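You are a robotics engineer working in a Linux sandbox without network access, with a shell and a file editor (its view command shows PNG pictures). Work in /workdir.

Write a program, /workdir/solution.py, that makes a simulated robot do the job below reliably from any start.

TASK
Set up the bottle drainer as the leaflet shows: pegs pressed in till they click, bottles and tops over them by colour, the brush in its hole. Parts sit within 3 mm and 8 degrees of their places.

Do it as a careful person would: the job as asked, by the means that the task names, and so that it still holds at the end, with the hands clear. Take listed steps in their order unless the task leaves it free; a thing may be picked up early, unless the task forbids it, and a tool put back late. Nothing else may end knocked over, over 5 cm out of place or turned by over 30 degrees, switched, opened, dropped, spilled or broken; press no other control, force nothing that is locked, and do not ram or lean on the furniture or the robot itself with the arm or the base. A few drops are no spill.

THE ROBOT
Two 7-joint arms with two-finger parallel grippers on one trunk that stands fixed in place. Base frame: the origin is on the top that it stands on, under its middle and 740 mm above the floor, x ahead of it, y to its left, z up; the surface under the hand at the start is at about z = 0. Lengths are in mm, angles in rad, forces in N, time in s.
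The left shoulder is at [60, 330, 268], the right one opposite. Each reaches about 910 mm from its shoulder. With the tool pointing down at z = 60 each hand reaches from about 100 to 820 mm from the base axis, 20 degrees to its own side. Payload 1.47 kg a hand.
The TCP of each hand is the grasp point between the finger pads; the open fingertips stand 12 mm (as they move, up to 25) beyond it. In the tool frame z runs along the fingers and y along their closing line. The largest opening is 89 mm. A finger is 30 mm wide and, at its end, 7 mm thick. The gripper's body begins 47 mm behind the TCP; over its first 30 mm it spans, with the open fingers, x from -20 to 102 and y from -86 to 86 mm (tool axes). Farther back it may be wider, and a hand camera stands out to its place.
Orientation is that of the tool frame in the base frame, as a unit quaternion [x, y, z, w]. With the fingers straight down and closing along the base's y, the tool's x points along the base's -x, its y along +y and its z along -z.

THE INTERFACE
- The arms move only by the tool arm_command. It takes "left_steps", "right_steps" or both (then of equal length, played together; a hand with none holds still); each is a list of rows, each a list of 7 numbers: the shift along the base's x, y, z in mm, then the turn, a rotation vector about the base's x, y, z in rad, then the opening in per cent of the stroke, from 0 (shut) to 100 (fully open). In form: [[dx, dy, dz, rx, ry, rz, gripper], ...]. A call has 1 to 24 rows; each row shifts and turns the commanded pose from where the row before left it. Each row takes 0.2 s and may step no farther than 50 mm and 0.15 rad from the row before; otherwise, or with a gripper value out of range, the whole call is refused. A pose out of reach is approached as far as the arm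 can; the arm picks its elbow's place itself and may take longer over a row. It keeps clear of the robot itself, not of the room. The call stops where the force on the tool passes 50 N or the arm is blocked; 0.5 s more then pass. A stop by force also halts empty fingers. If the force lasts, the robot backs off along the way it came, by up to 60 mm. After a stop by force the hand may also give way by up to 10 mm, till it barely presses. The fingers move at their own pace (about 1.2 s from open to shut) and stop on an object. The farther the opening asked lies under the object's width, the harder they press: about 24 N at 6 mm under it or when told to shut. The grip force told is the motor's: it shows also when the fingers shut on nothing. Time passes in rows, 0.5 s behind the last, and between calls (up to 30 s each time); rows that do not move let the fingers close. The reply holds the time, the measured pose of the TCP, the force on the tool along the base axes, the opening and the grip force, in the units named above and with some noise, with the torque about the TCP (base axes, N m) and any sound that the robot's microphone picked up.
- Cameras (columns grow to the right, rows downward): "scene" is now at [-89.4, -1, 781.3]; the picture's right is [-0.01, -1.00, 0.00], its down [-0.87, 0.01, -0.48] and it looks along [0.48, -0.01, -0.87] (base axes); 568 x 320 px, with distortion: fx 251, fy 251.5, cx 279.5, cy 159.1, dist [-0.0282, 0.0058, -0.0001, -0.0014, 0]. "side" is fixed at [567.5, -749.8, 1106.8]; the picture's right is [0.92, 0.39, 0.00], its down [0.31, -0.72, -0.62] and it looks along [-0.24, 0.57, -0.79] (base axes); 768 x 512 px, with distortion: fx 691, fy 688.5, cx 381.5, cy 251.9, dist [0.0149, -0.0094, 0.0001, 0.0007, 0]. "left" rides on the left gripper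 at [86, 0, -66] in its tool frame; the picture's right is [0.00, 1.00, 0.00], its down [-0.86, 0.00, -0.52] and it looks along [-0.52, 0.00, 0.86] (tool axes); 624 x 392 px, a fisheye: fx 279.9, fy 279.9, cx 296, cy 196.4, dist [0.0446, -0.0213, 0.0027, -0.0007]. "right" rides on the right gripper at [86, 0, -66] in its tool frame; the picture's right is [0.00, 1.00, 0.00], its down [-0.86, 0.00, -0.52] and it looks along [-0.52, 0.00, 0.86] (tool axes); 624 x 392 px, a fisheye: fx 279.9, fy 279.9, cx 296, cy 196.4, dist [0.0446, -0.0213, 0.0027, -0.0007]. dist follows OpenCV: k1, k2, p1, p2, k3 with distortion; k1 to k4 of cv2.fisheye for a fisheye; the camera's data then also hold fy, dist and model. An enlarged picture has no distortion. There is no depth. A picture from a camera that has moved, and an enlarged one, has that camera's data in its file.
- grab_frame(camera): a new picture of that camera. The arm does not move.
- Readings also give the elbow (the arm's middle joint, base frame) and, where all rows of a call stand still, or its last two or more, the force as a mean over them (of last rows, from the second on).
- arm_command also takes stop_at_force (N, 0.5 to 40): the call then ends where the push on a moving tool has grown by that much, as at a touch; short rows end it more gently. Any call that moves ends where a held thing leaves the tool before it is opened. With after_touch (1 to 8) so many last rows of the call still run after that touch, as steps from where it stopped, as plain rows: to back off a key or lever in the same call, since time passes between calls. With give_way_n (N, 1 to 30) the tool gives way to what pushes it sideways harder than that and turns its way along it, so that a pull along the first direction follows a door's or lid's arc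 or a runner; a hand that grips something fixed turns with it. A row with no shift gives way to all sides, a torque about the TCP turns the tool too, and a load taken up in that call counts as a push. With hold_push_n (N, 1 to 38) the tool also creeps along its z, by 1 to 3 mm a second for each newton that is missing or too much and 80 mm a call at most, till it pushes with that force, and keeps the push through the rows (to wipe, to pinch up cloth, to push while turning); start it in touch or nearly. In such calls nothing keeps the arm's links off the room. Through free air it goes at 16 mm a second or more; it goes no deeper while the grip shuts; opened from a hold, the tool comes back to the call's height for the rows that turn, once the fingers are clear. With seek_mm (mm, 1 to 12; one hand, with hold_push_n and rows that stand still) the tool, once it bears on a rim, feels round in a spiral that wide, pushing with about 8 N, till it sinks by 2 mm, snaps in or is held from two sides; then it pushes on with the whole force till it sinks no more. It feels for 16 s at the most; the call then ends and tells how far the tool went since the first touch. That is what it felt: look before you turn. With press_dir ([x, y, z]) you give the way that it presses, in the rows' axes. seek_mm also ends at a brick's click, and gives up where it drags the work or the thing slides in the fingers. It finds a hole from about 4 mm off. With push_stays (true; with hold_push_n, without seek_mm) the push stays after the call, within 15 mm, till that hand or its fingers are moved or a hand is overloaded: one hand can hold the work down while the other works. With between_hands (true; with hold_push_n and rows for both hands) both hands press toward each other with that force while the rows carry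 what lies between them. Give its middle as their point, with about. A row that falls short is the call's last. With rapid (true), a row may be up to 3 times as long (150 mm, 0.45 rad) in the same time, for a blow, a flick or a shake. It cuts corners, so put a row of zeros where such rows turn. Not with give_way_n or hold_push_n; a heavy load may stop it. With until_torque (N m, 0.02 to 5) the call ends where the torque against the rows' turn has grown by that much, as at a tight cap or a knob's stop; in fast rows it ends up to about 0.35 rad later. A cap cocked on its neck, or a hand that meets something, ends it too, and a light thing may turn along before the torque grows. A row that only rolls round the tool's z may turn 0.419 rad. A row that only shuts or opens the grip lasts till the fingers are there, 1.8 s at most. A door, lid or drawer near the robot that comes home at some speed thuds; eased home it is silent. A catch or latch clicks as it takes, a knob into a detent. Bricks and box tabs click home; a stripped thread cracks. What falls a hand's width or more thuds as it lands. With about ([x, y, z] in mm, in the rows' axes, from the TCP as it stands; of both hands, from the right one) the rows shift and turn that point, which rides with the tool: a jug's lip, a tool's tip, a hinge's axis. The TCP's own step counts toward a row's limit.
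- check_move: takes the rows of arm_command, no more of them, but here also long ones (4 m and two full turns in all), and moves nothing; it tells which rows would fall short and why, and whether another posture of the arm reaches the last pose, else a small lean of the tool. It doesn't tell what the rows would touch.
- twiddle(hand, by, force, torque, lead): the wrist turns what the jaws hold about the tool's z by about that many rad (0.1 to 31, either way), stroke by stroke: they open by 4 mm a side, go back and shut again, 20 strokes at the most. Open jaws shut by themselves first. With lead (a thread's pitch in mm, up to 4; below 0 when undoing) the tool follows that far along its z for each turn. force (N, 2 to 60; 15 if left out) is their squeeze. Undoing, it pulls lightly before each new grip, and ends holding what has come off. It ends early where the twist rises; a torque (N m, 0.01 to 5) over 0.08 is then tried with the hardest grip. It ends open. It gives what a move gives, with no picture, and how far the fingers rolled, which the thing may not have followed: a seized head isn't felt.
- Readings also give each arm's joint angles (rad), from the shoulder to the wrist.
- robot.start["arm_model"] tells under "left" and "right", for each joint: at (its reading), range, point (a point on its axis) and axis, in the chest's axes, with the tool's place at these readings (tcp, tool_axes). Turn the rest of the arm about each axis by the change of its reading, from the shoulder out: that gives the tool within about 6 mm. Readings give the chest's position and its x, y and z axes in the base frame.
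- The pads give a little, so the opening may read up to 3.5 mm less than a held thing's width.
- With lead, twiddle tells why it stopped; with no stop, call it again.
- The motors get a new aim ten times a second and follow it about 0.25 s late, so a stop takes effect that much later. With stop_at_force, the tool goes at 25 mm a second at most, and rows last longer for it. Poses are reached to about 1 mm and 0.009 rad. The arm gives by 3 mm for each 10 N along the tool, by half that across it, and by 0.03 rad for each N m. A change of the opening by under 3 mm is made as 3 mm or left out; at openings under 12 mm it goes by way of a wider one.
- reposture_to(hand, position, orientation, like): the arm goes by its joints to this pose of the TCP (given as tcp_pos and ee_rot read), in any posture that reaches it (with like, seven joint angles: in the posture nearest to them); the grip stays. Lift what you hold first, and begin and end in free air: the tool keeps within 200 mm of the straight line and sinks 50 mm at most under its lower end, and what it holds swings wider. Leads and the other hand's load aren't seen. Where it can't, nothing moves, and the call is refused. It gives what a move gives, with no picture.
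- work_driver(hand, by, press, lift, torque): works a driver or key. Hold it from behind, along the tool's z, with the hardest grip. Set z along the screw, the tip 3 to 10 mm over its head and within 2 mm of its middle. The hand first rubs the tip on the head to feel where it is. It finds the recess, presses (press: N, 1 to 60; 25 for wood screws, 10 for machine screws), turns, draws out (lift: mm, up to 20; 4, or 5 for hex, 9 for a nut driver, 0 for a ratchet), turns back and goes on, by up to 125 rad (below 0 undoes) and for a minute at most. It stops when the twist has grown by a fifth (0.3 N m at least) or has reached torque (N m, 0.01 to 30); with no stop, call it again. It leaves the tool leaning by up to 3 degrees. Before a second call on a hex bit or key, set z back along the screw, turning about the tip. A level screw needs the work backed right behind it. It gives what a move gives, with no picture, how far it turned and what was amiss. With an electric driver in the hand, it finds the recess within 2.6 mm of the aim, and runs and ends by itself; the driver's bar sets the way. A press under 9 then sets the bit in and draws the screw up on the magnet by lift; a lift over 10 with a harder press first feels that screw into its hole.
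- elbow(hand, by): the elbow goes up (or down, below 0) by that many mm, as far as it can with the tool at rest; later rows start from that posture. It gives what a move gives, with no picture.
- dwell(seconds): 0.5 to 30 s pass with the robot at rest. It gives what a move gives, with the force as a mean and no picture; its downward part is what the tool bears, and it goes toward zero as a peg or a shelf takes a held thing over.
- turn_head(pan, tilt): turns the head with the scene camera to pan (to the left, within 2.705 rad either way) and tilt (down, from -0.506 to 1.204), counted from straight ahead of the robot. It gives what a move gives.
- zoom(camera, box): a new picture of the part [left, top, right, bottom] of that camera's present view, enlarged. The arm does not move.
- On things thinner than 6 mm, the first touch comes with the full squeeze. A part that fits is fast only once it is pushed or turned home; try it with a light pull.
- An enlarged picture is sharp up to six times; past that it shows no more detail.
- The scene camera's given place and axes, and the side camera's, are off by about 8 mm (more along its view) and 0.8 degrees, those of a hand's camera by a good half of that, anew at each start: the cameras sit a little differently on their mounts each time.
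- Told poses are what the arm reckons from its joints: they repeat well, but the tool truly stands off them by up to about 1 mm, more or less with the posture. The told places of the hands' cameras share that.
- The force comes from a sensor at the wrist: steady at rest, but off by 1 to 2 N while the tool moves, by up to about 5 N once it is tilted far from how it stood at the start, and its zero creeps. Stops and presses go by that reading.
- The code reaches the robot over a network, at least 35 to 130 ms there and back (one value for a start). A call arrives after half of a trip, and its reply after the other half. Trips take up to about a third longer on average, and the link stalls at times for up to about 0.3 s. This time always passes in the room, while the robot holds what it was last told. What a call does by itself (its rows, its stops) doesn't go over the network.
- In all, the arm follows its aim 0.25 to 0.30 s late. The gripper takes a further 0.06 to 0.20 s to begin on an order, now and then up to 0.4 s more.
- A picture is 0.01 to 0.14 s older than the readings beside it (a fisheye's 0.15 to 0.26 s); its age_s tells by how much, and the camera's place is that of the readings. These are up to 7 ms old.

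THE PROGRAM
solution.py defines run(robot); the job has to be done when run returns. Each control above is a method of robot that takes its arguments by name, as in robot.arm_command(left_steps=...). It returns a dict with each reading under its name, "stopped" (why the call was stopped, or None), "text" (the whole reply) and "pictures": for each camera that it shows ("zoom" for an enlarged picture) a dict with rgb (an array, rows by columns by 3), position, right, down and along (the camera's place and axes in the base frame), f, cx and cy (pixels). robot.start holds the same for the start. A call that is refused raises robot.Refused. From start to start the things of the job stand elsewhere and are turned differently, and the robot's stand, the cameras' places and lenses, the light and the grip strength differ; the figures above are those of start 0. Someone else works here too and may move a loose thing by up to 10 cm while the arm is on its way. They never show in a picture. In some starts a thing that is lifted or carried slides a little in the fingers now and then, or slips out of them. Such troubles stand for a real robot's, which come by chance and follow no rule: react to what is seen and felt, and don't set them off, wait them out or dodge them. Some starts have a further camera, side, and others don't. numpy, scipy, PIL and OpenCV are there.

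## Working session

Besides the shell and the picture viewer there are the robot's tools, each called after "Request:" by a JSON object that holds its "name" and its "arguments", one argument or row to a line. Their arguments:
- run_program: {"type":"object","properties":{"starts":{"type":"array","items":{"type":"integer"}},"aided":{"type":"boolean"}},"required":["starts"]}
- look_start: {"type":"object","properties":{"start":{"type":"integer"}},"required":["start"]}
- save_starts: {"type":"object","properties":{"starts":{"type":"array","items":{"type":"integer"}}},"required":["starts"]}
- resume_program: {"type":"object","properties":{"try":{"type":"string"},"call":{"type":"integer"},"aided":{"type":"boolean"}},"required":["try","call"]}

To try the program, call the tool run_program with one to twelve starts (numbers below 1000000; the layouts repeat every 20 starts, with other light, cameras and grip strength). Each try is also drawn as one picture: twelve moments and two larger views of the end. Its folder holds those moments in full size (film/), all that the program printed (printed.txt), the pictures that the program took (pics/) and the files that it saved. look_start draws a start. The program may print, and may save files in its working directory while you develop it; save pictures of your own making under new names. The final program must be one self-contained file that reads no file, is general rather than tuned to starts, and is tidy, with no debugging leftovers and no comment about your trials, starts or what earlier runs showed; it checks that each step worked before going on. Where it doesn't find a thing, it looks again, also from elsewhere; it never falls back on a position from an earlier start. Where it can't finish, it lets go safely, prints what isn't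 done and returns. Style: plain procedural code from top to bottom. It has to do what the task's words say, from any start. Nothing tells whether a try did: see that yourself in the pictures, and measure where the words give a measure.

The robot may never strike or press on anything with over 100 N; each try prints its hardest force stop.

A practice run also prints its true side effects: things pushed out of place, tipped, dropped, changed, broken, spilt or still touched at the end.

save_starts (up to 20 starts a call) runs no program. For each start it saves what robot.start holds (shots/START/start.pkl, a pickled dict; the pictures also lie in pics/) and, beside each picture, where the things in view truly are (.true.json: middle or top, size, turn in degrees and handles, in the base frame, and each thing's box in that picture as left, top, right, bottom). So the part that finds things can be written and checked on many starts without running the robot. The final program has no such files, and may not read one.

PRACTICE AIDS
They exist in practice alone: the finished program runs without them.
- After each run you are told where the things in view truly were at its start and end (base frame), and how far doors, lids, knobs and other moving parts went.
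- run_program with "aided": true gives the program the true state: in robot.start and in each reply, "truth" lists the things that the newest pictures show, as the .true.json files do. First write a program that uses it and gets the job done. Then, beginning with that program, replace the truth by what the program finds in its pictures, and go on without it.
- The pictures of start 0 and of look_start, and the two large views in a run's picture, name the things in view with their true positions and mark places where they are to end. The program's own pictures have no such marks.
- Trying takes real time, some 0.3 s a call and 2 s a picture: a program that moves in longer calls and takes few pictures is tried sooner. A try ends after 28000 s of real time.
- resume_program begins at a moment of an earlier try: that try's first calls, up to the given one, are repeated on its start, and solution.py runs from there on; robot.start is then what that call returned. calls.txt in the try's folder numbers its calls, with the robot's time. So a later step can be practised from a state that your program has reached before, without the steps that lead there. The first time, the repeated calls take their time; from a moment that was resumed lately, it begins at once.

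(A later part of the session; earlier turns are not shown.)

```bash
cd /workdir && cat src/f_plan.py
```

```text
# ---------------------------------------------------------------- room to move in

MAP_ORIGIN, MAP_SIZE = np.array([-400, -1100]), (2200, 1400)
HOVER = 125.0                                                       # how low a hand or its load stays between jobs
MARGINS = {1.0: 3.0, 2.5: 1.5, 5.0: 0.7, 10.0: 0.25, 20.0: 0.0}     # room beside the hand, and what it costs


def corner():
    """The table stands in a corner of the room: how far ahead and to the right the hands may go."""
    return JOB["leaflet"]["foot"] + [190, -770, 0] if "leaflet" in JOB else np.array([650.0, -650, 0])


def off_walls(points, tcp, axes):
    """The place nearest to tcp at which the tool's points are clear of the walls."""
    beyond = points @ axes.T + tcp - corner()
    return tcp - [max(beyond[:, 0].max(), 0), min(beyond[:, 1].min(), 0), 0]


def height_map(margin, without=None, fixtures=True):
    """The height of what stands at each millimetre of the table, every thing widened by margin."""
    shapes = []
    if fixtures:
        shapes += [(400, [shoulder(hand)], 66) for hand in HANDS] + [(800, [np.zeros(3)], 45)]
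        shapes += [(800, [corner(), corner() + wall], 30) for wall in ([-1200, 0, 0], [0, 2200, 0])]
    for part in parts_about():
        if part is not without:
            shapes += [(centre[2] + radius * norm(part["axis"][:2]) + 3 * abs(part["axis"][2]) + margin / 2,
                        [centre], radius)
                       for centre, radius in zip(*beads(part, 4))]
    if "base" in JOB:
        shapes.append((BASE_TOP, on_plate(JOB["base"], CORNERS["base"]), 0))
    if "tray" in JOB:
        rim = on_plate(JOB["tray"], CORNERS["tray"] * [0.98, 0.986, 1])
        shapes += [(TRAY_FLOOR, rim, 0)] + [(12, side, 2) for side in zip(rim, np.roll(rim, 1, 0))]
        shapes += [(hole[2], [on_plate(JOB["tray"], hole)], hole[3] + 6) for hole in HOLES["tray"]]
    if "leaflet" in JOB:
        corners = on_plate(JOB["leaflet"], CORNERS["leaflet"])
        for share in np.linspace(0, 1, 20):
            line = corners[:2] + share * (corners[:1:-1] - corners[:2])
            shapes.append((line[0, 2] + 10, [*line, *(corners[2:] + [60, 0, 0])], 12))
    heights = np.zeros(MAP_SIZE, np.float32)
    for height, corners, radius in sorted(shapes, key=lambda shape: shape[0]):
        around = np.array([heading(angle) for angle in np.arange(24) * np.pi / 12]) * (radius + margin - 0.4)
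        outline = ((np.array(corners)[:, None] + around)[..., :2] - MAP_ORIGIN).reshape(-1, 2)
        cv2.fillConvexPoly(heights, cv2.convexHull(np.round(8 * outline).astype(np.int32)), float(height), shift=3)
    return heights


def height_maps(without=None):
    return {margin: height_map(margin, without) for margin in MARGINS}


@functools.lru_cache
def gripper_points(width):
    """Points all over the gripper, in the tool's frame; those on the fingers lie closest together."""
    points = []
    for index, (low, high) in enumerate(gripper_boxes(width)):
        counts = np.ceil((high - low) / (2.5 if index < 6 else 11)).astype(int) + 1
        grid = np.stack(np.meshgrid(*map(np.linspace, low, high, counts)), -1).reshape(-1, 3)
        points.append(grid[np.any((grid == low) | (grid == high), axis=1)])
    return np.vstack(points)


def load_points(hand):
    """Points on a gripper and on what it holds, in the tool's frame."""
    held = ARMS[hand]["held"]
    return np.vstack([gripper_points(round(opening(hand)))] + ([bounds(held, 0)] if held else []))


def map_at(image, places):
    cells = np.clip(np.round(places[..., :2] - MAP_ORIGIN).astype(int), 0, np.array(MAP_SIZE[::-1]) - 1)
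    return image[cells[..., 1], cells[..., 0]]


def depth_in(heights, points, tcp, axes):
    """How far the tool has to rise from a pose for its points to be clear of a height map."""
    places = points @ axes.T + tcp
    return (map_at(heights, places) - places[:, 2]).max()


def cramp(maps, points, tcp, axes):
    """The cost of a pose for want of room."""
    cost = np.inf
    for margin, heights in maps.items():
        if depth_in(heights, points, tcp, axes) > 0.4:
            break
        cost = MARGINS[margin]
    return cost


def hover_over(points, tcp, axes, level):
    """The place straight above tcp at which the lowest of the tool's points is at level."""
    return np.array([*tcp[:2], max(level - (points @ axes[2]).min(), tcp[2])])


# ---------------------------------------------------------------- getting about

PARKED = np.array([-0.14, -1.02, -0.47, 2.23, -0.41, 1.86, -2.42])      # with the elbow behind the shoulder
SHARES = np.linspace(0, 1, 13)


def any_posture(hand, tcp, axes, rise=0.0):
    """Joint angles, at rise above a pose, from which the arm gets down to it; or None."""
    if norm(tcp - 270 * axes[:, 2] - shoulder(hand)) > 720:
        return None
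    for swing in (0, 0.7, -0.7, 1.4, -1.4):
        q = posture(hand, tcp, axes, swing)
        q = None if q is None else inverse(hand, tcp + rise * UP, axes, q)
        if q is not None and np.all(forward(hand, q)[2][3, 1:] > [corner()[1] + 50, 300]):
            return q
    return None


def swing_to(hand, q):
    """The poses that the tool passes as the joints go evenly to q."""
    return [forward(hand, joints(hand) + share * (q - joints(hand)))[:2] for share in SHARES]


def way_to(hand, tcp, axes, q):
    """Poses from the present one to a goal: straight if it is near, else as the joints would swing."""
    start, start_axes = tool_pose(hand)
    near = norm((tcp - start)[:2]) < 220 and abs(q - joints(hand))[[4, 6]].max() < 1.5
    swung = [(start, start_axes)] * len(SHARES) if near else swing_to(hand, q)
    ends = [(start - swung[0][0], turn_between(swung[0][1], start_axes)),
            (tcp - swung[-1][0], turn_between(swung[-1][1], axes))]
    return [(place + (1 - share) * ends[0][0] + share * ends[1][0],
             turn((1 - share) * ends[0][1] + share * ends[1][1]) @ spin) for share, (place, spin) in zip(SHARES, swung)]


def travel(hand, tcp, axes, q, below=None):
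    """Go up, across and down to a pose, in a posture from which the place below it can be reached."""
    park(other(hand))
    start, points, heights = tool_pose(hand)[0], load_points(hand), height_map(25, fixtures=False)
    way = [(off_walls(points, place, spin), spin) for place, spin in way_to(hand, tcp, axes, q)]
    if not ARMS[hand]["held"] and norm((tcp - start)[:2]) > 100:
        heights = np.maximum(heights, length("brush") + TRAY_FLOOR)
    level = max(start[2], tcp[2], *(place[2] + depth_in(heights, points, place, spin) + 20 for place, spin in way))
    way = [(np.array([*place[:2], level]), spin) for place, spin in way]
    poses, onward = way[:1] + way + way[-1:] + [(tcp, axes)], [] if below is None else [(below, axes)]
    if level < 460 and in_reach(hand, poses + onward):
        ARMS[hand]["parked"] = False
        rows = rows_through(hand, poses, 30 if ARMS[hand]["held"] else 45) + rest_rows(hand, 2)
        if not command(hand, rows) or norm(tool_pose(hand)[0] - tcp) > 20:
            raise Trouble(f"the {hand} arm was stopped on its way")
        return
    if "no clear posture" in verdict(hand, [(tcp, axes)] + onward):
        raise Trouble(f"the {hand} arm does not reach there")
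    high = np.array([*tcp[:2], max(tcp[2], 230 + norm(points[points[:, 2] > 0]).max())])
    move(hand, np.array([*start[:2], max(high[2], start[2])]))
    raised = inverse(hand, high, axes, q)
    q = q if raised is None else raised
    if any(norm(off_walls(points, *pose) - pose[0]) > 10 for pose in swing_to(hand, q)):
        raise Trouble(f"the {hand} arm has no room to swing round")
    ARMS[hand]["parked"] = False
    reposture(hand, high, axes, q)
    if not (in_reach(hand, [(tcp, axes)] + onward) and move(hand, tcp, axes)):
        raise Trouble(f"the {hand} arm cannot get down there")


def park(hand):
    """Fold an arm back to its own side, out of the other's way and of the scene camera's view."""
    if not ARMS[hand]["parked"]:
        x, y, z = tool_pose(hand)[0]
        move(hand, np.array([x, y, max(z, 320)]), step=45)
        if x > 420:
            move(hand, np.array([400, y, max(z, 320)]), step=45)
        reposture(hand, np.array([150.0, SIDE[hand] * 540, 380]), tool_axes(-SIDE[hand] * 1.9), PARKED)
        ARMS[hand]["parked"] = True


# ---------------------------------------------------------------- choosing grasps

YAWS = np.arange(24) * np.pi / 12
HOLD_LOW = {"long peg": 45, "short peg": 17.5, "bottle": 66, "top": 5, "brush": 108}    # fingertips over the foot
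HOLD_LYING = {"long peg": range(50, 92, 8), "short peg": np.arange(22, 37, 1.5), "bottle": range(60, 100, 10),
              "top": range(9, 22, 3), "brush": range(120, 146, 8)}                      # their low corner from it


def end_on(held):
    """Whether a part is held by its two ends."""
    return abs(held["axis"][1]) > 0.5


def finger_corners(width):
    return np.array([[-15, 0, fingertip(width)], [15, 0, fingertip(width)]])


def pinch(held):
    """The opening at which the pads meet a part that lies between them, and the length along which they do."""
    if end_on(held):
        return length(held["kind"]), 8.0
    heights = np.arange(0, length(held["kind"]), 0.5)
    line, radii = held["foot"] + heights[:, None] * held["axis"], radius_at(held["kind"], heights)
    radii = radii[(abs(line[:, 0]) < 15) & (abs(line[:, 2] - fingertip(2 * radii) + 20) < 20)]
    return (2 * radii.max(), 0.5 * np.sum(radii > radii.max() - 0.3)) if len(radii) else (0.0, 0.0)


def standing_holds(kind):
    """Ways to have a standing part between the fingers, as (cost, the part in the tool's frame)."""
    width = 2 * PROFILES[kind][:, 1].max()
    for tilt in (0, 0.25, -0.25, 0.5, -0.5, 0.75, 1.0):
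        axis, pad = tool_axes(0, tilt)[2], np.array([-9 * np.clip(2 * tilt, -1, 1), 0, fingertip(width) - 6])
        height = HOLD_LOW[kind] + ((pad - finger_corners(width)) @ axis).max()
        yield 1.5 * abs(tilt), dict(kind=kind, foot=pad - height * axis, axis=axis)


def lying_holds(kind, upright):
    """The same for a lying part; with upright, only those with which it can be stood up."""
    axis, level, spot = resting_poses(kind, True)[0]
    part, width = dict(kind=kind, foot=level * UP - spot * axis, axis=axis), 2 * PROFILES[kind][:, 1].max()
    if upright:
        ways = itertools.product((-0.66, -0.52, -0.4, 0.7, 0.84, 0.98, 1.12), (np.pi,), HOLD_LYING[kind], (0,))
    else:
        ways = itertools.product((1e-6, 0.35, -0.35, 0.7, -0.7), (0, np.pi), length(kind) * np.linspace(-0.6, 1.6, 45),
                                 (0, 3))
    for tilt, yaw, along, shallow in ways:
        axes, place = tool_axes(yaw + np.pi * (tilt < 0), tilt), part["foot"] + along * axis
        place[2] = max(0.8, place[2] - 12) + shallow
        tcp = place - axes @ [-15 * np.sign(tilt), 0, fingertip(width)]
        yield 0.7 * abs(tilt) * (not upright) + 0.2 * shallow, dict(seen_from(part, tcp, axes), up=axes[2])
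    if kind == "short peg" and not upright:
        ways = [(0, aside) for aside in range(-12, 13, 3)] + [(0.4, -12), (0.7, -13), (-0.4, 12), (-0.7, 13)]
        for (tilt, aside), yaw in itertools.product(ways, (np.pi / 2, -np.pi / 2)):
            axes = tool_axes(yaw, tilt)
            corners = finger_corners(length(kind)) @ axes.T
            tcp = middle_of(part) - axes @ [aside, 0, fingertip(length(kind)) - 6]
            tcp[2] = 0.8 - corners[:, 2].min()
            yield 1 + abs(tilt) + 0.06 * abs(aside), dict(seen_from(part, tcp, axes), up=axes[2])


@functools.lru_cache
def grasps(kind, standing, upright):
    """The sound ways to take a part, as (cost, the part in the tool's frame with the opening to use), best first."""
    found = []
    for cost, held in standing_holds(kind) if standing else lying_holds(kind, upright):
        (span, touch), (centres, radii) = pinch(held), beads(held, 1.5)
        if touch >= (7 if upright else 4) and (end_on(held) or min(gripper_gap(centres, span + 1) - radii) > -0.1):
            for gap, price in ((5, 0),) if standing else ((4.5, 0), (2.5, 0.3), (1.5, 1.2)):
                found.append((cost + price + 0.15 * max(11 - touch, 0), dict(held, span=span, open=span + 2 * gap)))
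    return sorted(found, key=lambda grasp: grasp[0])


def frame(first, second):
    third = unit(np.cross(first, second))
    return np.column_stack([first, np.cross(third, first), third])


def line_up(held, goal, axes):
    """The tool's pose that puts a held part at a goal, turned as little as may be from axes."""
    axes = turn_onto(axes @ held["axis"], goal["axis"]) @ axes
    return goal["foot"] - axes @ held["foot"], axes


def placings(held, goal):
    """Poses of the tool at which a held part is at a goal, or as near above it as the fingers allow."""
    if stands(goal):
        own = frame(held["axis"], np.array([0.0, 1.0, 0.0])).T
        options = [frame(goal["axis"], heading(yaw)) @ own for yaw in YAWS]
    else:
        options = [frame(goal["axis"], UP) @ frame(held["axis"], held["up"]).T]
    tip = (finger_corners(held["span"]) @ options[0][2]).min() - (options[0] @ held["foot"])[2] + goal["foot"][2]
    short = floor_height(middle_of(goal)) + 0.6 - tip
    if short > (7.5 if goal["colour"] == "peg" and stands(goal) else 2):
        return []
    return [(goal["foot"] - axes @ held["foot"] + max(short, 0) * UP, axes) for axes in options]


def easiest(hand, poses, maps, points, level, most=np.inf):
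    """The roomiest and least twisted of some poses that the arm reaches, as (cost, tcp, axes, hover, joints)."""
    rated = []
    for tcp, axes in poses if most > 0 else []:
        cost = cramp(maps, points, tcp, axes)
        if cost < most:
            twist = np.arccos(np.clip(np.cross(UP, axes[:, 1]) @ heading(bearing(hand, tcp)), -1, 1))
            wrist = tcp - 270 * axes[:, 2]
            others = norm((np.array([tcp, wrist]) - shoulder(other(hand)))[:, :2]).min()
            strain = (norm((wrist - shoulder(hand))[:2]) / 250 - 1.55) ** 4 + max(230 - others, 0) / 15
            bother = 0.2 * (np.sum(tool_pose(hand)[1] * axes) < 2.98) + 0.15 * ARMS[hand]["parked"]
            rated.append((cost + 0.06 * twist ** 2 + strain + bother, tcp, axes))
    for cost, tcp, axes in sorted(rated, key=lambda option: option[0]):
        if cost < most and not any(hand == arm and norm(tcp - place) + 30 * norm(axes - spin).sum() < radius
                                   for arm, place, spin, radius in JOB["barred"]):
            hover = hover_over(points, tcp, axes, level)
            q = any_posture(hand, tcp, axes, hover[2] - tcp[2])
            if q is not None:
                return cost, tcp, axes, hover, q
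    return None


def best_plan(part, goal, maps):
    """The easiest way to bring a part to a goal with one hand, or None."""
    level, best = max(HOVER, beads(part)[0][:, 2].max() + 30), dict(cost=np.inf)
    for (cost, held), hand in itertools.product(grasps(part["kind"], stands(part), stands(goal)), HANDS):
        points = gripper_points(round(held["open"]))
        pick = easiest(hand, placings(held, part), maps, points, level, best["cost"] - cost)
        place = pick and easiest(hand, placings(held, goal), maps, points, HOVER, best["cost"] - cost - pick[0])
        if place:
            best = dict(cost=cost + pick[0] + place[0], hand=hand, held=held, pick=pick[1:], place=place[1:])
    return best if "hand" in best else None


def touch_plan(poses, maps):
    """The easiest of some poses for shut fingertips, as (hand, tcp, axes, hover, joints), or None."""
    options = [(easiest(hand, poses, maps, gripper_points(0), HOVER + 20, 4), hand) for hand in HANDS]
    options = sorted((pose[0], hand, pose[1:]) for pose, hand in options if pose)
    return (options[0][1], *options[0][2]) if options else None


def pushers(part):
    """Poses of the shut fingertips on all sides of a lying part, and the direction in which each would push."""
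    tip = box_corners([0, 0, fingertip(0)], [15, 7, 0])
    shapes = [(0, 0, 4), (0, 0, 9.3), (0, -0.25, 4), (0, -0.25, 9.3), (0, 0.25, 2), (0.7, 0, 2), (-0.7, 0, 2)]
    found = []
    for yaw, (tilt, lean, level) in itertools.product(YAWS, shapes):
        axes, way = turn(lean * heading(yaw)) @ tool_axes(yaw, tilt), heading(yaw + np.pi / 2)
        tcp = middle_of(part) - fingertip(0) * axes[:, 2] - (length(part["kind"]) / 2 + 16) * way
        tcp[2] = floor_height(middle_of(part)) + level - (tip @ axes[2]).min()
        found += [(tcp + share * length(part["kind"]) * heading(yaw), axes, way) for share in np.linspace(-0.7, 0.7, 13)]
    return [np.array(column) for column in zip(*found)]


def pushes(part):
    """Pushes that bring a lying part out of a tight spot, as (tcp, axes, shift), those that gain most room first.

    All are played through at once: the part gives way to the fingertips and to what stands about.
    """
    free = height_map(0.4, part) < floor_height(middle_of(part)) + 2
    room = cv2.GaussianBlur(cv2.distanceTransform(free.astype(np.uint8), cv2.DIST_L2, 0), (0, 0), 1)
    outward, heights = np.dstack([*np.gradient(room)[::-1], 0 * room]), height_map(2, part)
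    (tcps, axes, ways), (centres, radii), size = pushers(part), beads(part, 5), length(part["kind"])
    low, high = np.array([-15, -7, fingertip(0) - 15]), np.array([15, 7, fingertip(0)])
    tips = gripper_points(0)[gripper_points(0)[:, 2] > fingertip(0) - 12][::7] @ axes.transpose(0, 2, 1)
    every, centres = np.arange(len(tcps)), np.tile(centres, (len(tcps), 1, 1))
    gone, stuck, gains, shifts = np.zeros((4, len(tcps)))
    for _ in range(int(size / 3) + 32):
        tcps = tcps + 1.5 * ways
        for finger in (True, False) * 3:
            local = (centres - tcps[:, None]) @ axes
            apart = (local - np.clip(local, low, high)) @ axes.transpose(0, 2, 1)
            depths = radii - (norm(apart) if finger else map_at(room, centres))
            bead, arms = depths.argmax(1), centres - centres.mean(1, keepdims=True)
            normal = unit((apart if finger else map_at(outward, centres))[every, bead] * [1, 1, 0])
            lever = np.cross(arms[every, bead], normal) / (0.3 * size) ** 2
            amount = np.maximum(depths.max(1), 0) / (1 + (0.3 * size * lever[:, 2]) ** 2)
            centres = centres + amount[:, None, None] * (normal[:, None] + np.cross(lever[:, None], arms))
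        gone += 1.5 * ((gone > 0) | ((norm(apart) - radii).min(1) < 4.5))
        blocked = (map_at(heights, tips + tcps[:, None]) > tips[..., 2] + tcps[:, 2:]).any(1)
        stuck += (gone > 0) & (blocked | (amount > 0.4))
        gain = np.minimum(map_at(room, centres) - radii, 12) @ radii ** 3 / np.sum(radii ** 3) - 0.08 * gone
        better = (stuck == 0) & (gone > 9) & (gain > gains)
        gains[better], shifts[better] = gain[better], gone[better]
    starts = tcps - (gone - 1.5)[:, None] * ways
    return [(starts[i], axes[i], shifts[i] * ways[i]) for i in np.argsort(-gains)[:200] if gains[i] > 0]


def push_plan(part):
    """The best push that a hand has room for, as (shift, hand, tcp, axes, hover, joints), or None."""
    maps, without = height_maps(), height_maps(part)
    for tcp, axes, shift in pushes(part):
        poses = [(tcp, spin) for spin in (axes, axes * [-1, -1, 1])
                 if spin[2, 0] > -0.1 and cramp(without, gripper_points(0), tcp + shift, spin) < np.inf]
        plan = touch_plan(poses, maps)
        if plan:
            return shift, *plan
    return None


def stations(part):
    """Clear places at which a part could be put down for another grasp."""
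    spots = [middle_of(part) + 60 * heading(angle) for angle in YAWS[::6]] + [middle_of(part)]
    if part["colour"] == "peg" and "tray" in JOB:
        spots = list(on_plate(JOB["tray"], [(55, 60, 0), (-55, 60, 0), (28, -35, 0), (-28, -35, 0)])) + spots
    if stands(part) and part["kind"] in SUNK:
        return
    heights, poses = height_map(8, part), resting_poses(part["kind"], not stands(part))
    for spot, (axis, level, height) in itertools.product(spots, poses[::max(len(poses) // 12, 1)]):
        floor = floor_height(spot)
        station = dict(part, foot=np.array([*spot[:2], floor + level]) - height * axis, axis=axis)
        corners = bounds(station, 0) * [1, 1, 0]
        if depth_in(heights, corners, floor * UP, np.eye(3)) < 0.5 and np.all(floor_height(corners) == floor):
            yield station


def relay_plan(part, goal, maps):
    """The easiest way to put a part down at a station from which it can be brought to its goal, or None."""
    best = None
    for index, station in enumerate(stations(part) if best_plan(part, part, maps) else []):
        if best and best["onward"] < 1.5 + index / 12:
            break
        onward = best_plan(station, goal, maps)
        plan = onward and (not best or onward["cost"] < best["onward"]) and best_plan(part, station, maps)
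        if plan:
            best = dict(plan, onward=onward["cost"], station=station)
    return best
```

```bash
cd /workdir && cat src/g_look.py src/h_hands.py
```

```text
# ---------------------------------------------------------------- looking about

SEARCH_PLACES = [(310, 320), (310, -280), (140, -200), (140, 200), (140, -480), (140, 480), (330, 0), (500, 400),
                 (500, -400), (330, 560), (330, -560), (480, 0)]


def arrive(hand, tcp, axes, q, below=None):
    """Travel to a pose and tell whether the arm got there; if not, that pose is not tried again."""
    held = ARMS[hand]["held"]
    try:
        travel(hand, tcp, axes, q, below)
    except Trouble:
        if held and not ARMS[hand]["held"]:
            raise
        JOB["barred"].append((hand, tcp if below is None else below, axes, 30))
        return False
    return True


def look_from(hand, tcp, yaw):
    tcp = off_walls(load_points(hand), tcp, tool_axes(yaw))
    q = any_posture(hand, tcp, tool_axes(yaw))
    return q is not None and arrive(hand, tcp, tool_axes(yaw), q)


def hole_centre(pic, place):
    """The middle of the dark disc that an open hole of the base makes near a place, or None."""
    patch = level_grid(place, 14, 0.2, BASE_TOP)
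    red = sample(pic, pic["rgb"][..., 0].astype(np.float32), patch)
    _, _, stats, centres = cv2.connectedComponentsWithStats((red < 0.62 * np.median(red)).astype(np.uint8))
    for (_, _, wide, high, area), centre in zip(stats[1:], centres[1:]):
        size = 0.4 * np.sqrt(area / np.pi)
        if 9 < size < 17 and 0.2 * max(wide, high) < size + 1.2 and in_view(pic, patch).all():
            return patch[0, 0] + [*(0.2 * centre), 0]
    return None


def follow_plate(pic, kind, least=0.6):
    """Bring a known plate's pose up to date from a picture; tell whether it was seen."""
    plate = settle([pic], JOB[kind], PLATE_FREEDOM)
    if plate["score"] < 0.8:
        found = find_plate(pic, kind, JOB[kind]["foot"], 120)
        plate = found if found["score"] > plate["score"] + 0.03 else plate
    if plate["score"] > least:
        JOB[kind] = plate
    return plate["score"] > least


def view_scene():
    """The base and the leaflet as the head's camera sees them."""
    bases, leaflets = [], []
    for hand in HANDS:
        park(hand)
    for pan, y in ((0, 0), (0.3, 200), (-0.3, -200)):
        order("turn_head", pan=pan, tilt=1.065)
        JOB["lenses"]["scene"] = prepared("scene", order("grab_frame", camera="scene")["pictures"]["scene"])
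        middle = np.array([300.0, y, 0])
        bases.append(find_plate(photo("scene", box_corners(middle, [260, 220, 0])), "base", middle, 200))
        leaflets.append(find_leaflet(JOB["lenses"]["scene"]))
        if min(bases[-1]["score"], leaflets[-1]["score"]) > 0.75:
            break
    return [max(plates, key=lambda plate: plate["score"]) for plates in (bases, leaflets)]


def calibrate(hand):
    """Fit a hand camera's mount, and the base, to the holes as seen from four sides; tell whether they agree."""
    seen = []
    for along, height, yaw in ((70, 300, -1.8), (-50, 200, -0.6), (50, 200, 0.6), (-70, 300, 1.8)):
        if look_from(hand, on_plate(JOB["base"], [along, 0, height]), bearing(hand, JOB["base"]["foot"]) + yaw):
            pic = photo(hand, on_plate(JOB["base"], CORNERS["base"]), 12)
            follow_plate(pic, "base", 0.4)
            centres = [(hole, hole_centre(pic, on_plate(JOB["base"], hole))) for hole in HOLES["base"]]
            seen += [(pic, hole, project(pic, centre)) for hole, centre in centres if centre is not None]
    if len(seen) < 16:
        return False

    def base_at(x):
        return dict(JOB["base"], foot=np.array([*x[6:8], 0]), axis=heading(x[8]))

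    def misfit(x):
        return np.ravel([(at_height(mounted(pic, x), pixel, BASE_TOP) - on_plate(base_at(x), hole))[:2]
                         for pic, hole, pixel in seen])

    fit = least_squares(misfit, [*ARMS[hand]["fix"], *JOB["base"]["foot"][:2], azimuth(JOB["base"]["axis"])],
                        x_scale=[1, 1, 1, 0.003, 0.003, 0.003, 1, 1, 0.003], loss="soft_l1", f_scale=0.3)
    if fit.fun.std() > 0.45:
        return False
    ARMS[hand]["fix"], JOB["base"] = fit.x[:6], base_at(fit.x)
    note_wood(mounted(seen[0][0], fit.x), JOB["base"])
    return True


def forget(part):
    JOB["loose"] = [known for known in JOB["loose"] if known is not part]


def two_views(place, side, points):
    """Pictures of some points around a place from two directions, as near as may be to side(hand)."""
    for hand in sorted(HANDS, key=lambda hand: norm(place - shoulder(hand)) + 120 * ARMS[hand]["parked"]):
        pics = []
        for yaw in side(hand) + np.array([0.6, -0.6, -1.5, 1.5, 2.4, -2.4]):
            if look_from(hand, np.array([*place[:2], 320]) + 100 * heading(yaw), yaw):
                pics.append(photo(hand, points))
            if len(pics) == 2:
                return pics
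    return []


def look_at(place, aside=0.0):
    """Bring what is known about the things around a place up to date."""
    ring = [place + 25 * UP + 170 * heading(angle) for angle in YAWS]
    pics = two_views(place, lambda hand: bearing(hand, place) + aside, ring)
    if not pics:
        return
    for kind in ("base", "tray"):
        if kind in JOB and norm(JOB[kind]["foot"] - place) < 110:
            follow_plate(pics[0], kind)
    for part in list(JOB["loose"]):
        if all(unhidden(pic, beads(part)[0], part).mean() > 0.7 and len(visible_outline(pic, part)[0]) > 20
               for pic in pics):
            forget(part)
            part = fit_part(pics, part, 1)
            if part["score"] > 0.55:
                JOB["loose"].append(part)
    find_parts(pics, place, 190)
    pegs = [middle_of(part) for part in JOB["loose"] if part["colour"] == "peg" and norm(part["foot"] - place) < 220]
    if pegs and "tray" not in JOB:
        tray = max((find_plate(pic, "tray", np.mean(pegs, axis=0), 120) for pic in pics), key=lambda t: t["score"])
        if tray["score"] > 0.6:
            JOB["tray"] = tray


def search(rounds):
    """Look for the missing parts: first where one went missing, then all over the table, round after round."""
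    hints, JOB["hints"] = JOB["hints"], []
    for aside in (0, 1.6, -1.6)[:rounds]:
        for index, place in enumerate(hints + SEARCH_PLACES):
            if index == len(hints) + 2 and "tray" in JOB and ("short peg", "peg") in missing_sorts():
                look_at(on_plate(JOB["tray"], [0, -50, 0]), aside)
            if missing_sorts():
                look_at(np.array([*place[:2], 0.0]), aside)


def survey():
    """Find the base, the leaflet and all parts, and get both hand cameras calibrated."""
    JOB["base"], JOB["leaflet"] = view_scene()
    rough = JOB["base"]["foot"]
    for hand in ("right", "left"):
        if not any(calibrate(hand) for _ in range(3)):
            raise Trouble(f"the {hand} camera does not make out the base's holes")
    if norm(JOB["base"]["foot"] - rough) < 30:
        JOB["leaflet"]["foot"] = JOB["leaflet"]["foot"] + JOB["base"]["foot"] - rough
    search(2)


# ---------------------------------------------------------------- taking and setting down

def clear_above(hover, axes, points):
    """The place at or over hover at which the tool's points are well above all things near them."""
    return hover + max(depth_in(height_map(12, fixtures=False), points, hover, axes) + 12, 0) * UP


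def come_over(hand, tcp, axes, hover, q):
    """Bring an empty hand, wide open so that its camera sees between the fingers, over a pose."""
    set_opening(hand, STROKE)
    if not arrive(hand, clear_above(hover, axes, gripper_points(STROKE)), axes, q, tcp):
        raise Trouble(f"the {hand} hand does not get over that place")


def trim(hand, tcp, axes, point):
    """Take out the arm's slack, so that a point of the tool is right where it is at a pose."""
    for _ in range(5):
        now, now_axes = tool_pose(hand)
        error, lean = tcp + axes @ point - now - now_axes @ point, turn_between(now_axes, axes)
        if norm(error[:2]) < 0.35 and abs(error[2]) < 1.5 and norm(lean) < 0.008:
            break
        step_by(hand, 0.9 * error - 0.7 * np.cross(lean, axes @ point), 0.7 * lean)


def descend(hand, tcp, axes, point=np.zeros(3)):
    """Go to over a pose and gently down to it; tell whether nothing was in the way."""
    move(hand, np.array([*tcp[:2], tool_pose(hand)[0][2]]), axes)
    ARMS[hand]["zero"] = force(hand)
    if not move(hand, tcp + 16 * UP, axes, step=20, stop_at_force=4):
        return False
    trim(hand, tcp + 16 * UP, axes, point)
    move(hand, np.array([*tool_pose(hand)[0][:2], tcp[2]]), step=2, stop_at_force=4)
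    return tool_pose(hand)[0][2] < tcp[2] + 2.2


def ease(hand):
    """Give way to what pushes the tool till it barely presses."""
    for _ in range(8):
        push = norm(load(hand))
        if push < 1.8:
            break
        step_by(hand, 0.5 * load(hand) * min(1, 8 / push))


def rise(hand):
    tcp, axes = tool_pose(hand)
    points = load_points(hand) if ARMS[hand]["held"] else gripper_points(STROKE)
    top = clear_above(hover_over(points, tcp, axes, HOVER), axes, points)
    if top[2] > tcp[2] + 24:
        move(hand, tcp + 24 * UP, step=8)
    move(hand, top)


def feel_down(hand, tcp, axes, limit):
    """Step down to a little under a pose, giving way to side forces; give the height over it at the end.

    It ends at a click, where the push passes limit(height over the pose), or before the fingers touch down.
    """
    JOB["clicked"] = False
    lowest_tcp = max(floor_height(tcp) + 0.8 - (finger_corners(opening(hand)) @ axes[2]).min(), tcp[2] - 7)
    for _ in range(60):
        (now, now_axes), push = tool_pose(hand), load(hand)
        if JOB["clicked"] or push[2] > limit(now[2] - tcp[2]) or now[2] < lowest_tcp + 0.7:
            break
        if not step_by(hand, [*(0.5 * push[:2] * (norm(push[:2]) > 0.8)), -1.5], 0.7 * turn_between(now_axes, axes)):
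            break
    return tool_pose(hand)[0][2] - tcp[2]


def close_look(part, hand, tcp, axes, hover, q):
    """Come over a part, looking at it from two places; give it as it is seen, or None if it has moved."""
    pics = []
    set_opening(hand, STROKE)
    for aside in sorted((70 * axes[:, 1], -70 * axes[:, 1]), key=lambda way: norm(hover + way - tool_pose(hand)[0])):
        place = clear_above(off_walls(gripper_points(STROKE), hover + aside, axes), axes, gripper_points(STROKE))
        if not pics and inverse(hand, place, axes, q) is not None and arrive(hand, place, axes, q):
            pics.append(photo(hand, bounds(part, 40)))
    come_over(hand, tcp, axes, hover, q)
    pics.append(photo(hand, bounds(part, 40)))
    forget(part)
    pics[:-1] = [pic for pic in pics[:-1] if unhidden(pic, beads(part)[0], part).mean() > 0.6]
    seen = fit_part(pics, part, 0.3)
    if seen["score"] < 0.5:
        JOB["hints"].insert(0, middle_of(part))
        JOB["barred"].append((hand, tcp, axes, 12))
        raise Trouble(f"the {part['kind']} is not where it was")
    if "tray" in JOB and over_plate(JOB["tray"], middle_of(seen)) and not stands(seen):
        JOB["tray"] = settle(pics, JOB["tray"], PLATE_FREEDOM / 4, 4)
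    if max(norm(seen["foot"] - part["foot"]), norm(middle_of(seen) - middle_of(part))) > 3:
        JOB["loose"].append(seen)
        return None
    return seen


def grip(hand, part, tcp, axes, planned):
    """Go down to a pose and shut the fingers on a part."""
    set_opening(hand, planned["open"])
    JOB["fumbles"] += 1
    if not descend(hand, tcp, axes):
        JOB["barred"].append((hand, tcp, axes, 4))
        raise Trouble(f"the fingers met something on their way to the {part['kind']}")
    ease(hand)
    set_opening(hand, 0)
    if not -4.5 < opening(hand) - planned["span"] < 2.5:
        set_opening(hand, planned["open"])
        raise Trouble(f"the fingers did not shut on the {part['kind']}")
    JOB["fumbles"], held = 0, seen_from(part, *tool_pose(hand))
    axis = unit(held["axis"] * ([0, 1, 0] if end_on(held) else [1, 0, 1]))
    ARMS[hand]["held"] = dict(planned, colour=part["colour"], axis=axis, width=opening(hand), lifted=True, home=part,
                              foot=middle_of(held) * [1, 0, 1] - axis * length(part["kind"]) / 2, pick=(tcp, axes))


def take(part, plan):
    """Pick a part up as planned; tell whether it was near enough to the plan's place for that."""
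    hand, (tcp, axes, *_) = plan["hand"], plan["pick"]
    seen = close_look(part, hand, *plan["pick"])
    if seen:
        spin = turn([0, 0, 0 if stands(part) else azimuth(seen["axis"]) - azimuth(part["axis"])])
        JOB["hints"].insert(0, middle_of(seen))
        grip(hand, seen, middle_of(seen) + spin @ (tcp - middle_of(part)), spin @ axes, plan["held"])
        JOB["hints"].pop(0)
        rise(hand)
    return bool(seen)


def push_out(part):
    """Push a lying part out of a tight spot with the shut fingertips; tell whether there is a way to."""
    shoved = "tray" in JOB and norm(JOB["tray"]["foot"] - JOB.setdefault("tray_was", JOB["tray"]["foot"])) > 25
    plan = None if shoved or stands(part) else push_plan(part)
    if not plan:
        return False
    shift, hand, tcp, axes, *_ = plan
    seen = close_look(part, *plan[1:])
    if seen:
        JOB["hints"].insert(0, middle_of(seen) + shift)
        JOB["barred"].append((hand, tcp, axes, 12))
        JOB["fumbles"] = 0
        set_opening(hand, 0)
        if descend(hand, tcp + (middle_of(seen) - middle_of(part)) * [1, 1, 0], axes):
            move(hand, tool_pose(hand)[0] + shift, step=2, stop_at_force=3)
        ease(hand)
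        rise(hand)
    return True


def follow_held(hand):
    """Look how the held part sits, as it may have slid or swung in the fingers."""
    pic = photo(hand, bounds(carried(ARMS[hand]["held"], *tool_pose(hand)), 12))
    tcp, axes = pic["tool"]
    part = carried(ARMS[hand]["held"], tcp, axes)
    lever = middle_of(part) - (tcp + 12 * axes[:, 2])
    freedom = np.array([[*(0.7 * axes[:, 0]), 0, 0, 0], [*(0.3 * axes[:, 1]), 0, 0, 0], [*(2 * axes[:, 2]), 0, 0, 0],
                        [0, 0, 5, 0, 0, 0], 0.02 * np.r_[np.cross(axes[:, 1], lever), axes[:, 1]]])
    seen = settle([pic], part, freedom)
    if seen["score"] > 0.5:
        ARMS[hand]["held"] = seen_from(seen, tcp, axes)


def carry_over(hand, goal):
    """Bring the held part over a goal, turned so that the hand has room there."""
    held, maps = ARMS[hand]["held"], height_maps()
    for _ in range(5):
        place = easiest(hand, placings(held, goal), maps, gripper_points(round(held["open"])), HOVER)
        if not place:
            break
        _, tcp, axes, hover, q = place
        points = load_points(hand)
        if arrive(hand, clear_above(hover_over(points, hover, axes, HOVER), axes, points), axes, q, tcp):
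            return
    raise Trouble(f"the {held['kind']} cannot be carried there")


def lower(hand, goal, press=False):
    """Lower the held part onto or into a goal and ease the push; give the height that it stays short of it."""
    foot, entry = ARMS[hand]["held"]["foot"], SUNK.get(goal["kind"], 0) * stands(goal)
    tcp, axes = line_up(ARMS[hand]["held"], goal, tool_pose(hand)[1])
    JOB["clicked"] = False
    if descend(hand, tcp + (entry + 4) * UP, axes, foot) and norm(load(hand)) < 1.5:
        trim(hand, tcp + (tool_pose(hand)[0] - tcp) * UP, axes, foot)
        feel_down(hand, tcp, axes, lambda short: 32 if press and short < 12 else 7 if entry else 2.5)
    short = tool_pose(hand)[0][2] - tcp[2]
    ease(hand)
    return short


def let_go(hand):
    """Open the fingers and rise; give the part where it was left."""
    held, ARMS[hand]["held"] = ARMS[hand]["held"], None
    part = carried({key: held[key] for key in ("kind", "colour", "foot", "axis")}, *tool_pose(hand))
    set_opening(hand, held["open"])
    rise(hand)
    set_opening(hand, STROKE)
    return part


def put_down(hand, goal):
    """Put the held part down at a free place."""
    carry_over(hand, goal)
    follow_held(hand)
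    lower(hand, goal)
    JOB["loose"].append(dict(let_go(hand), score=1.0))
```

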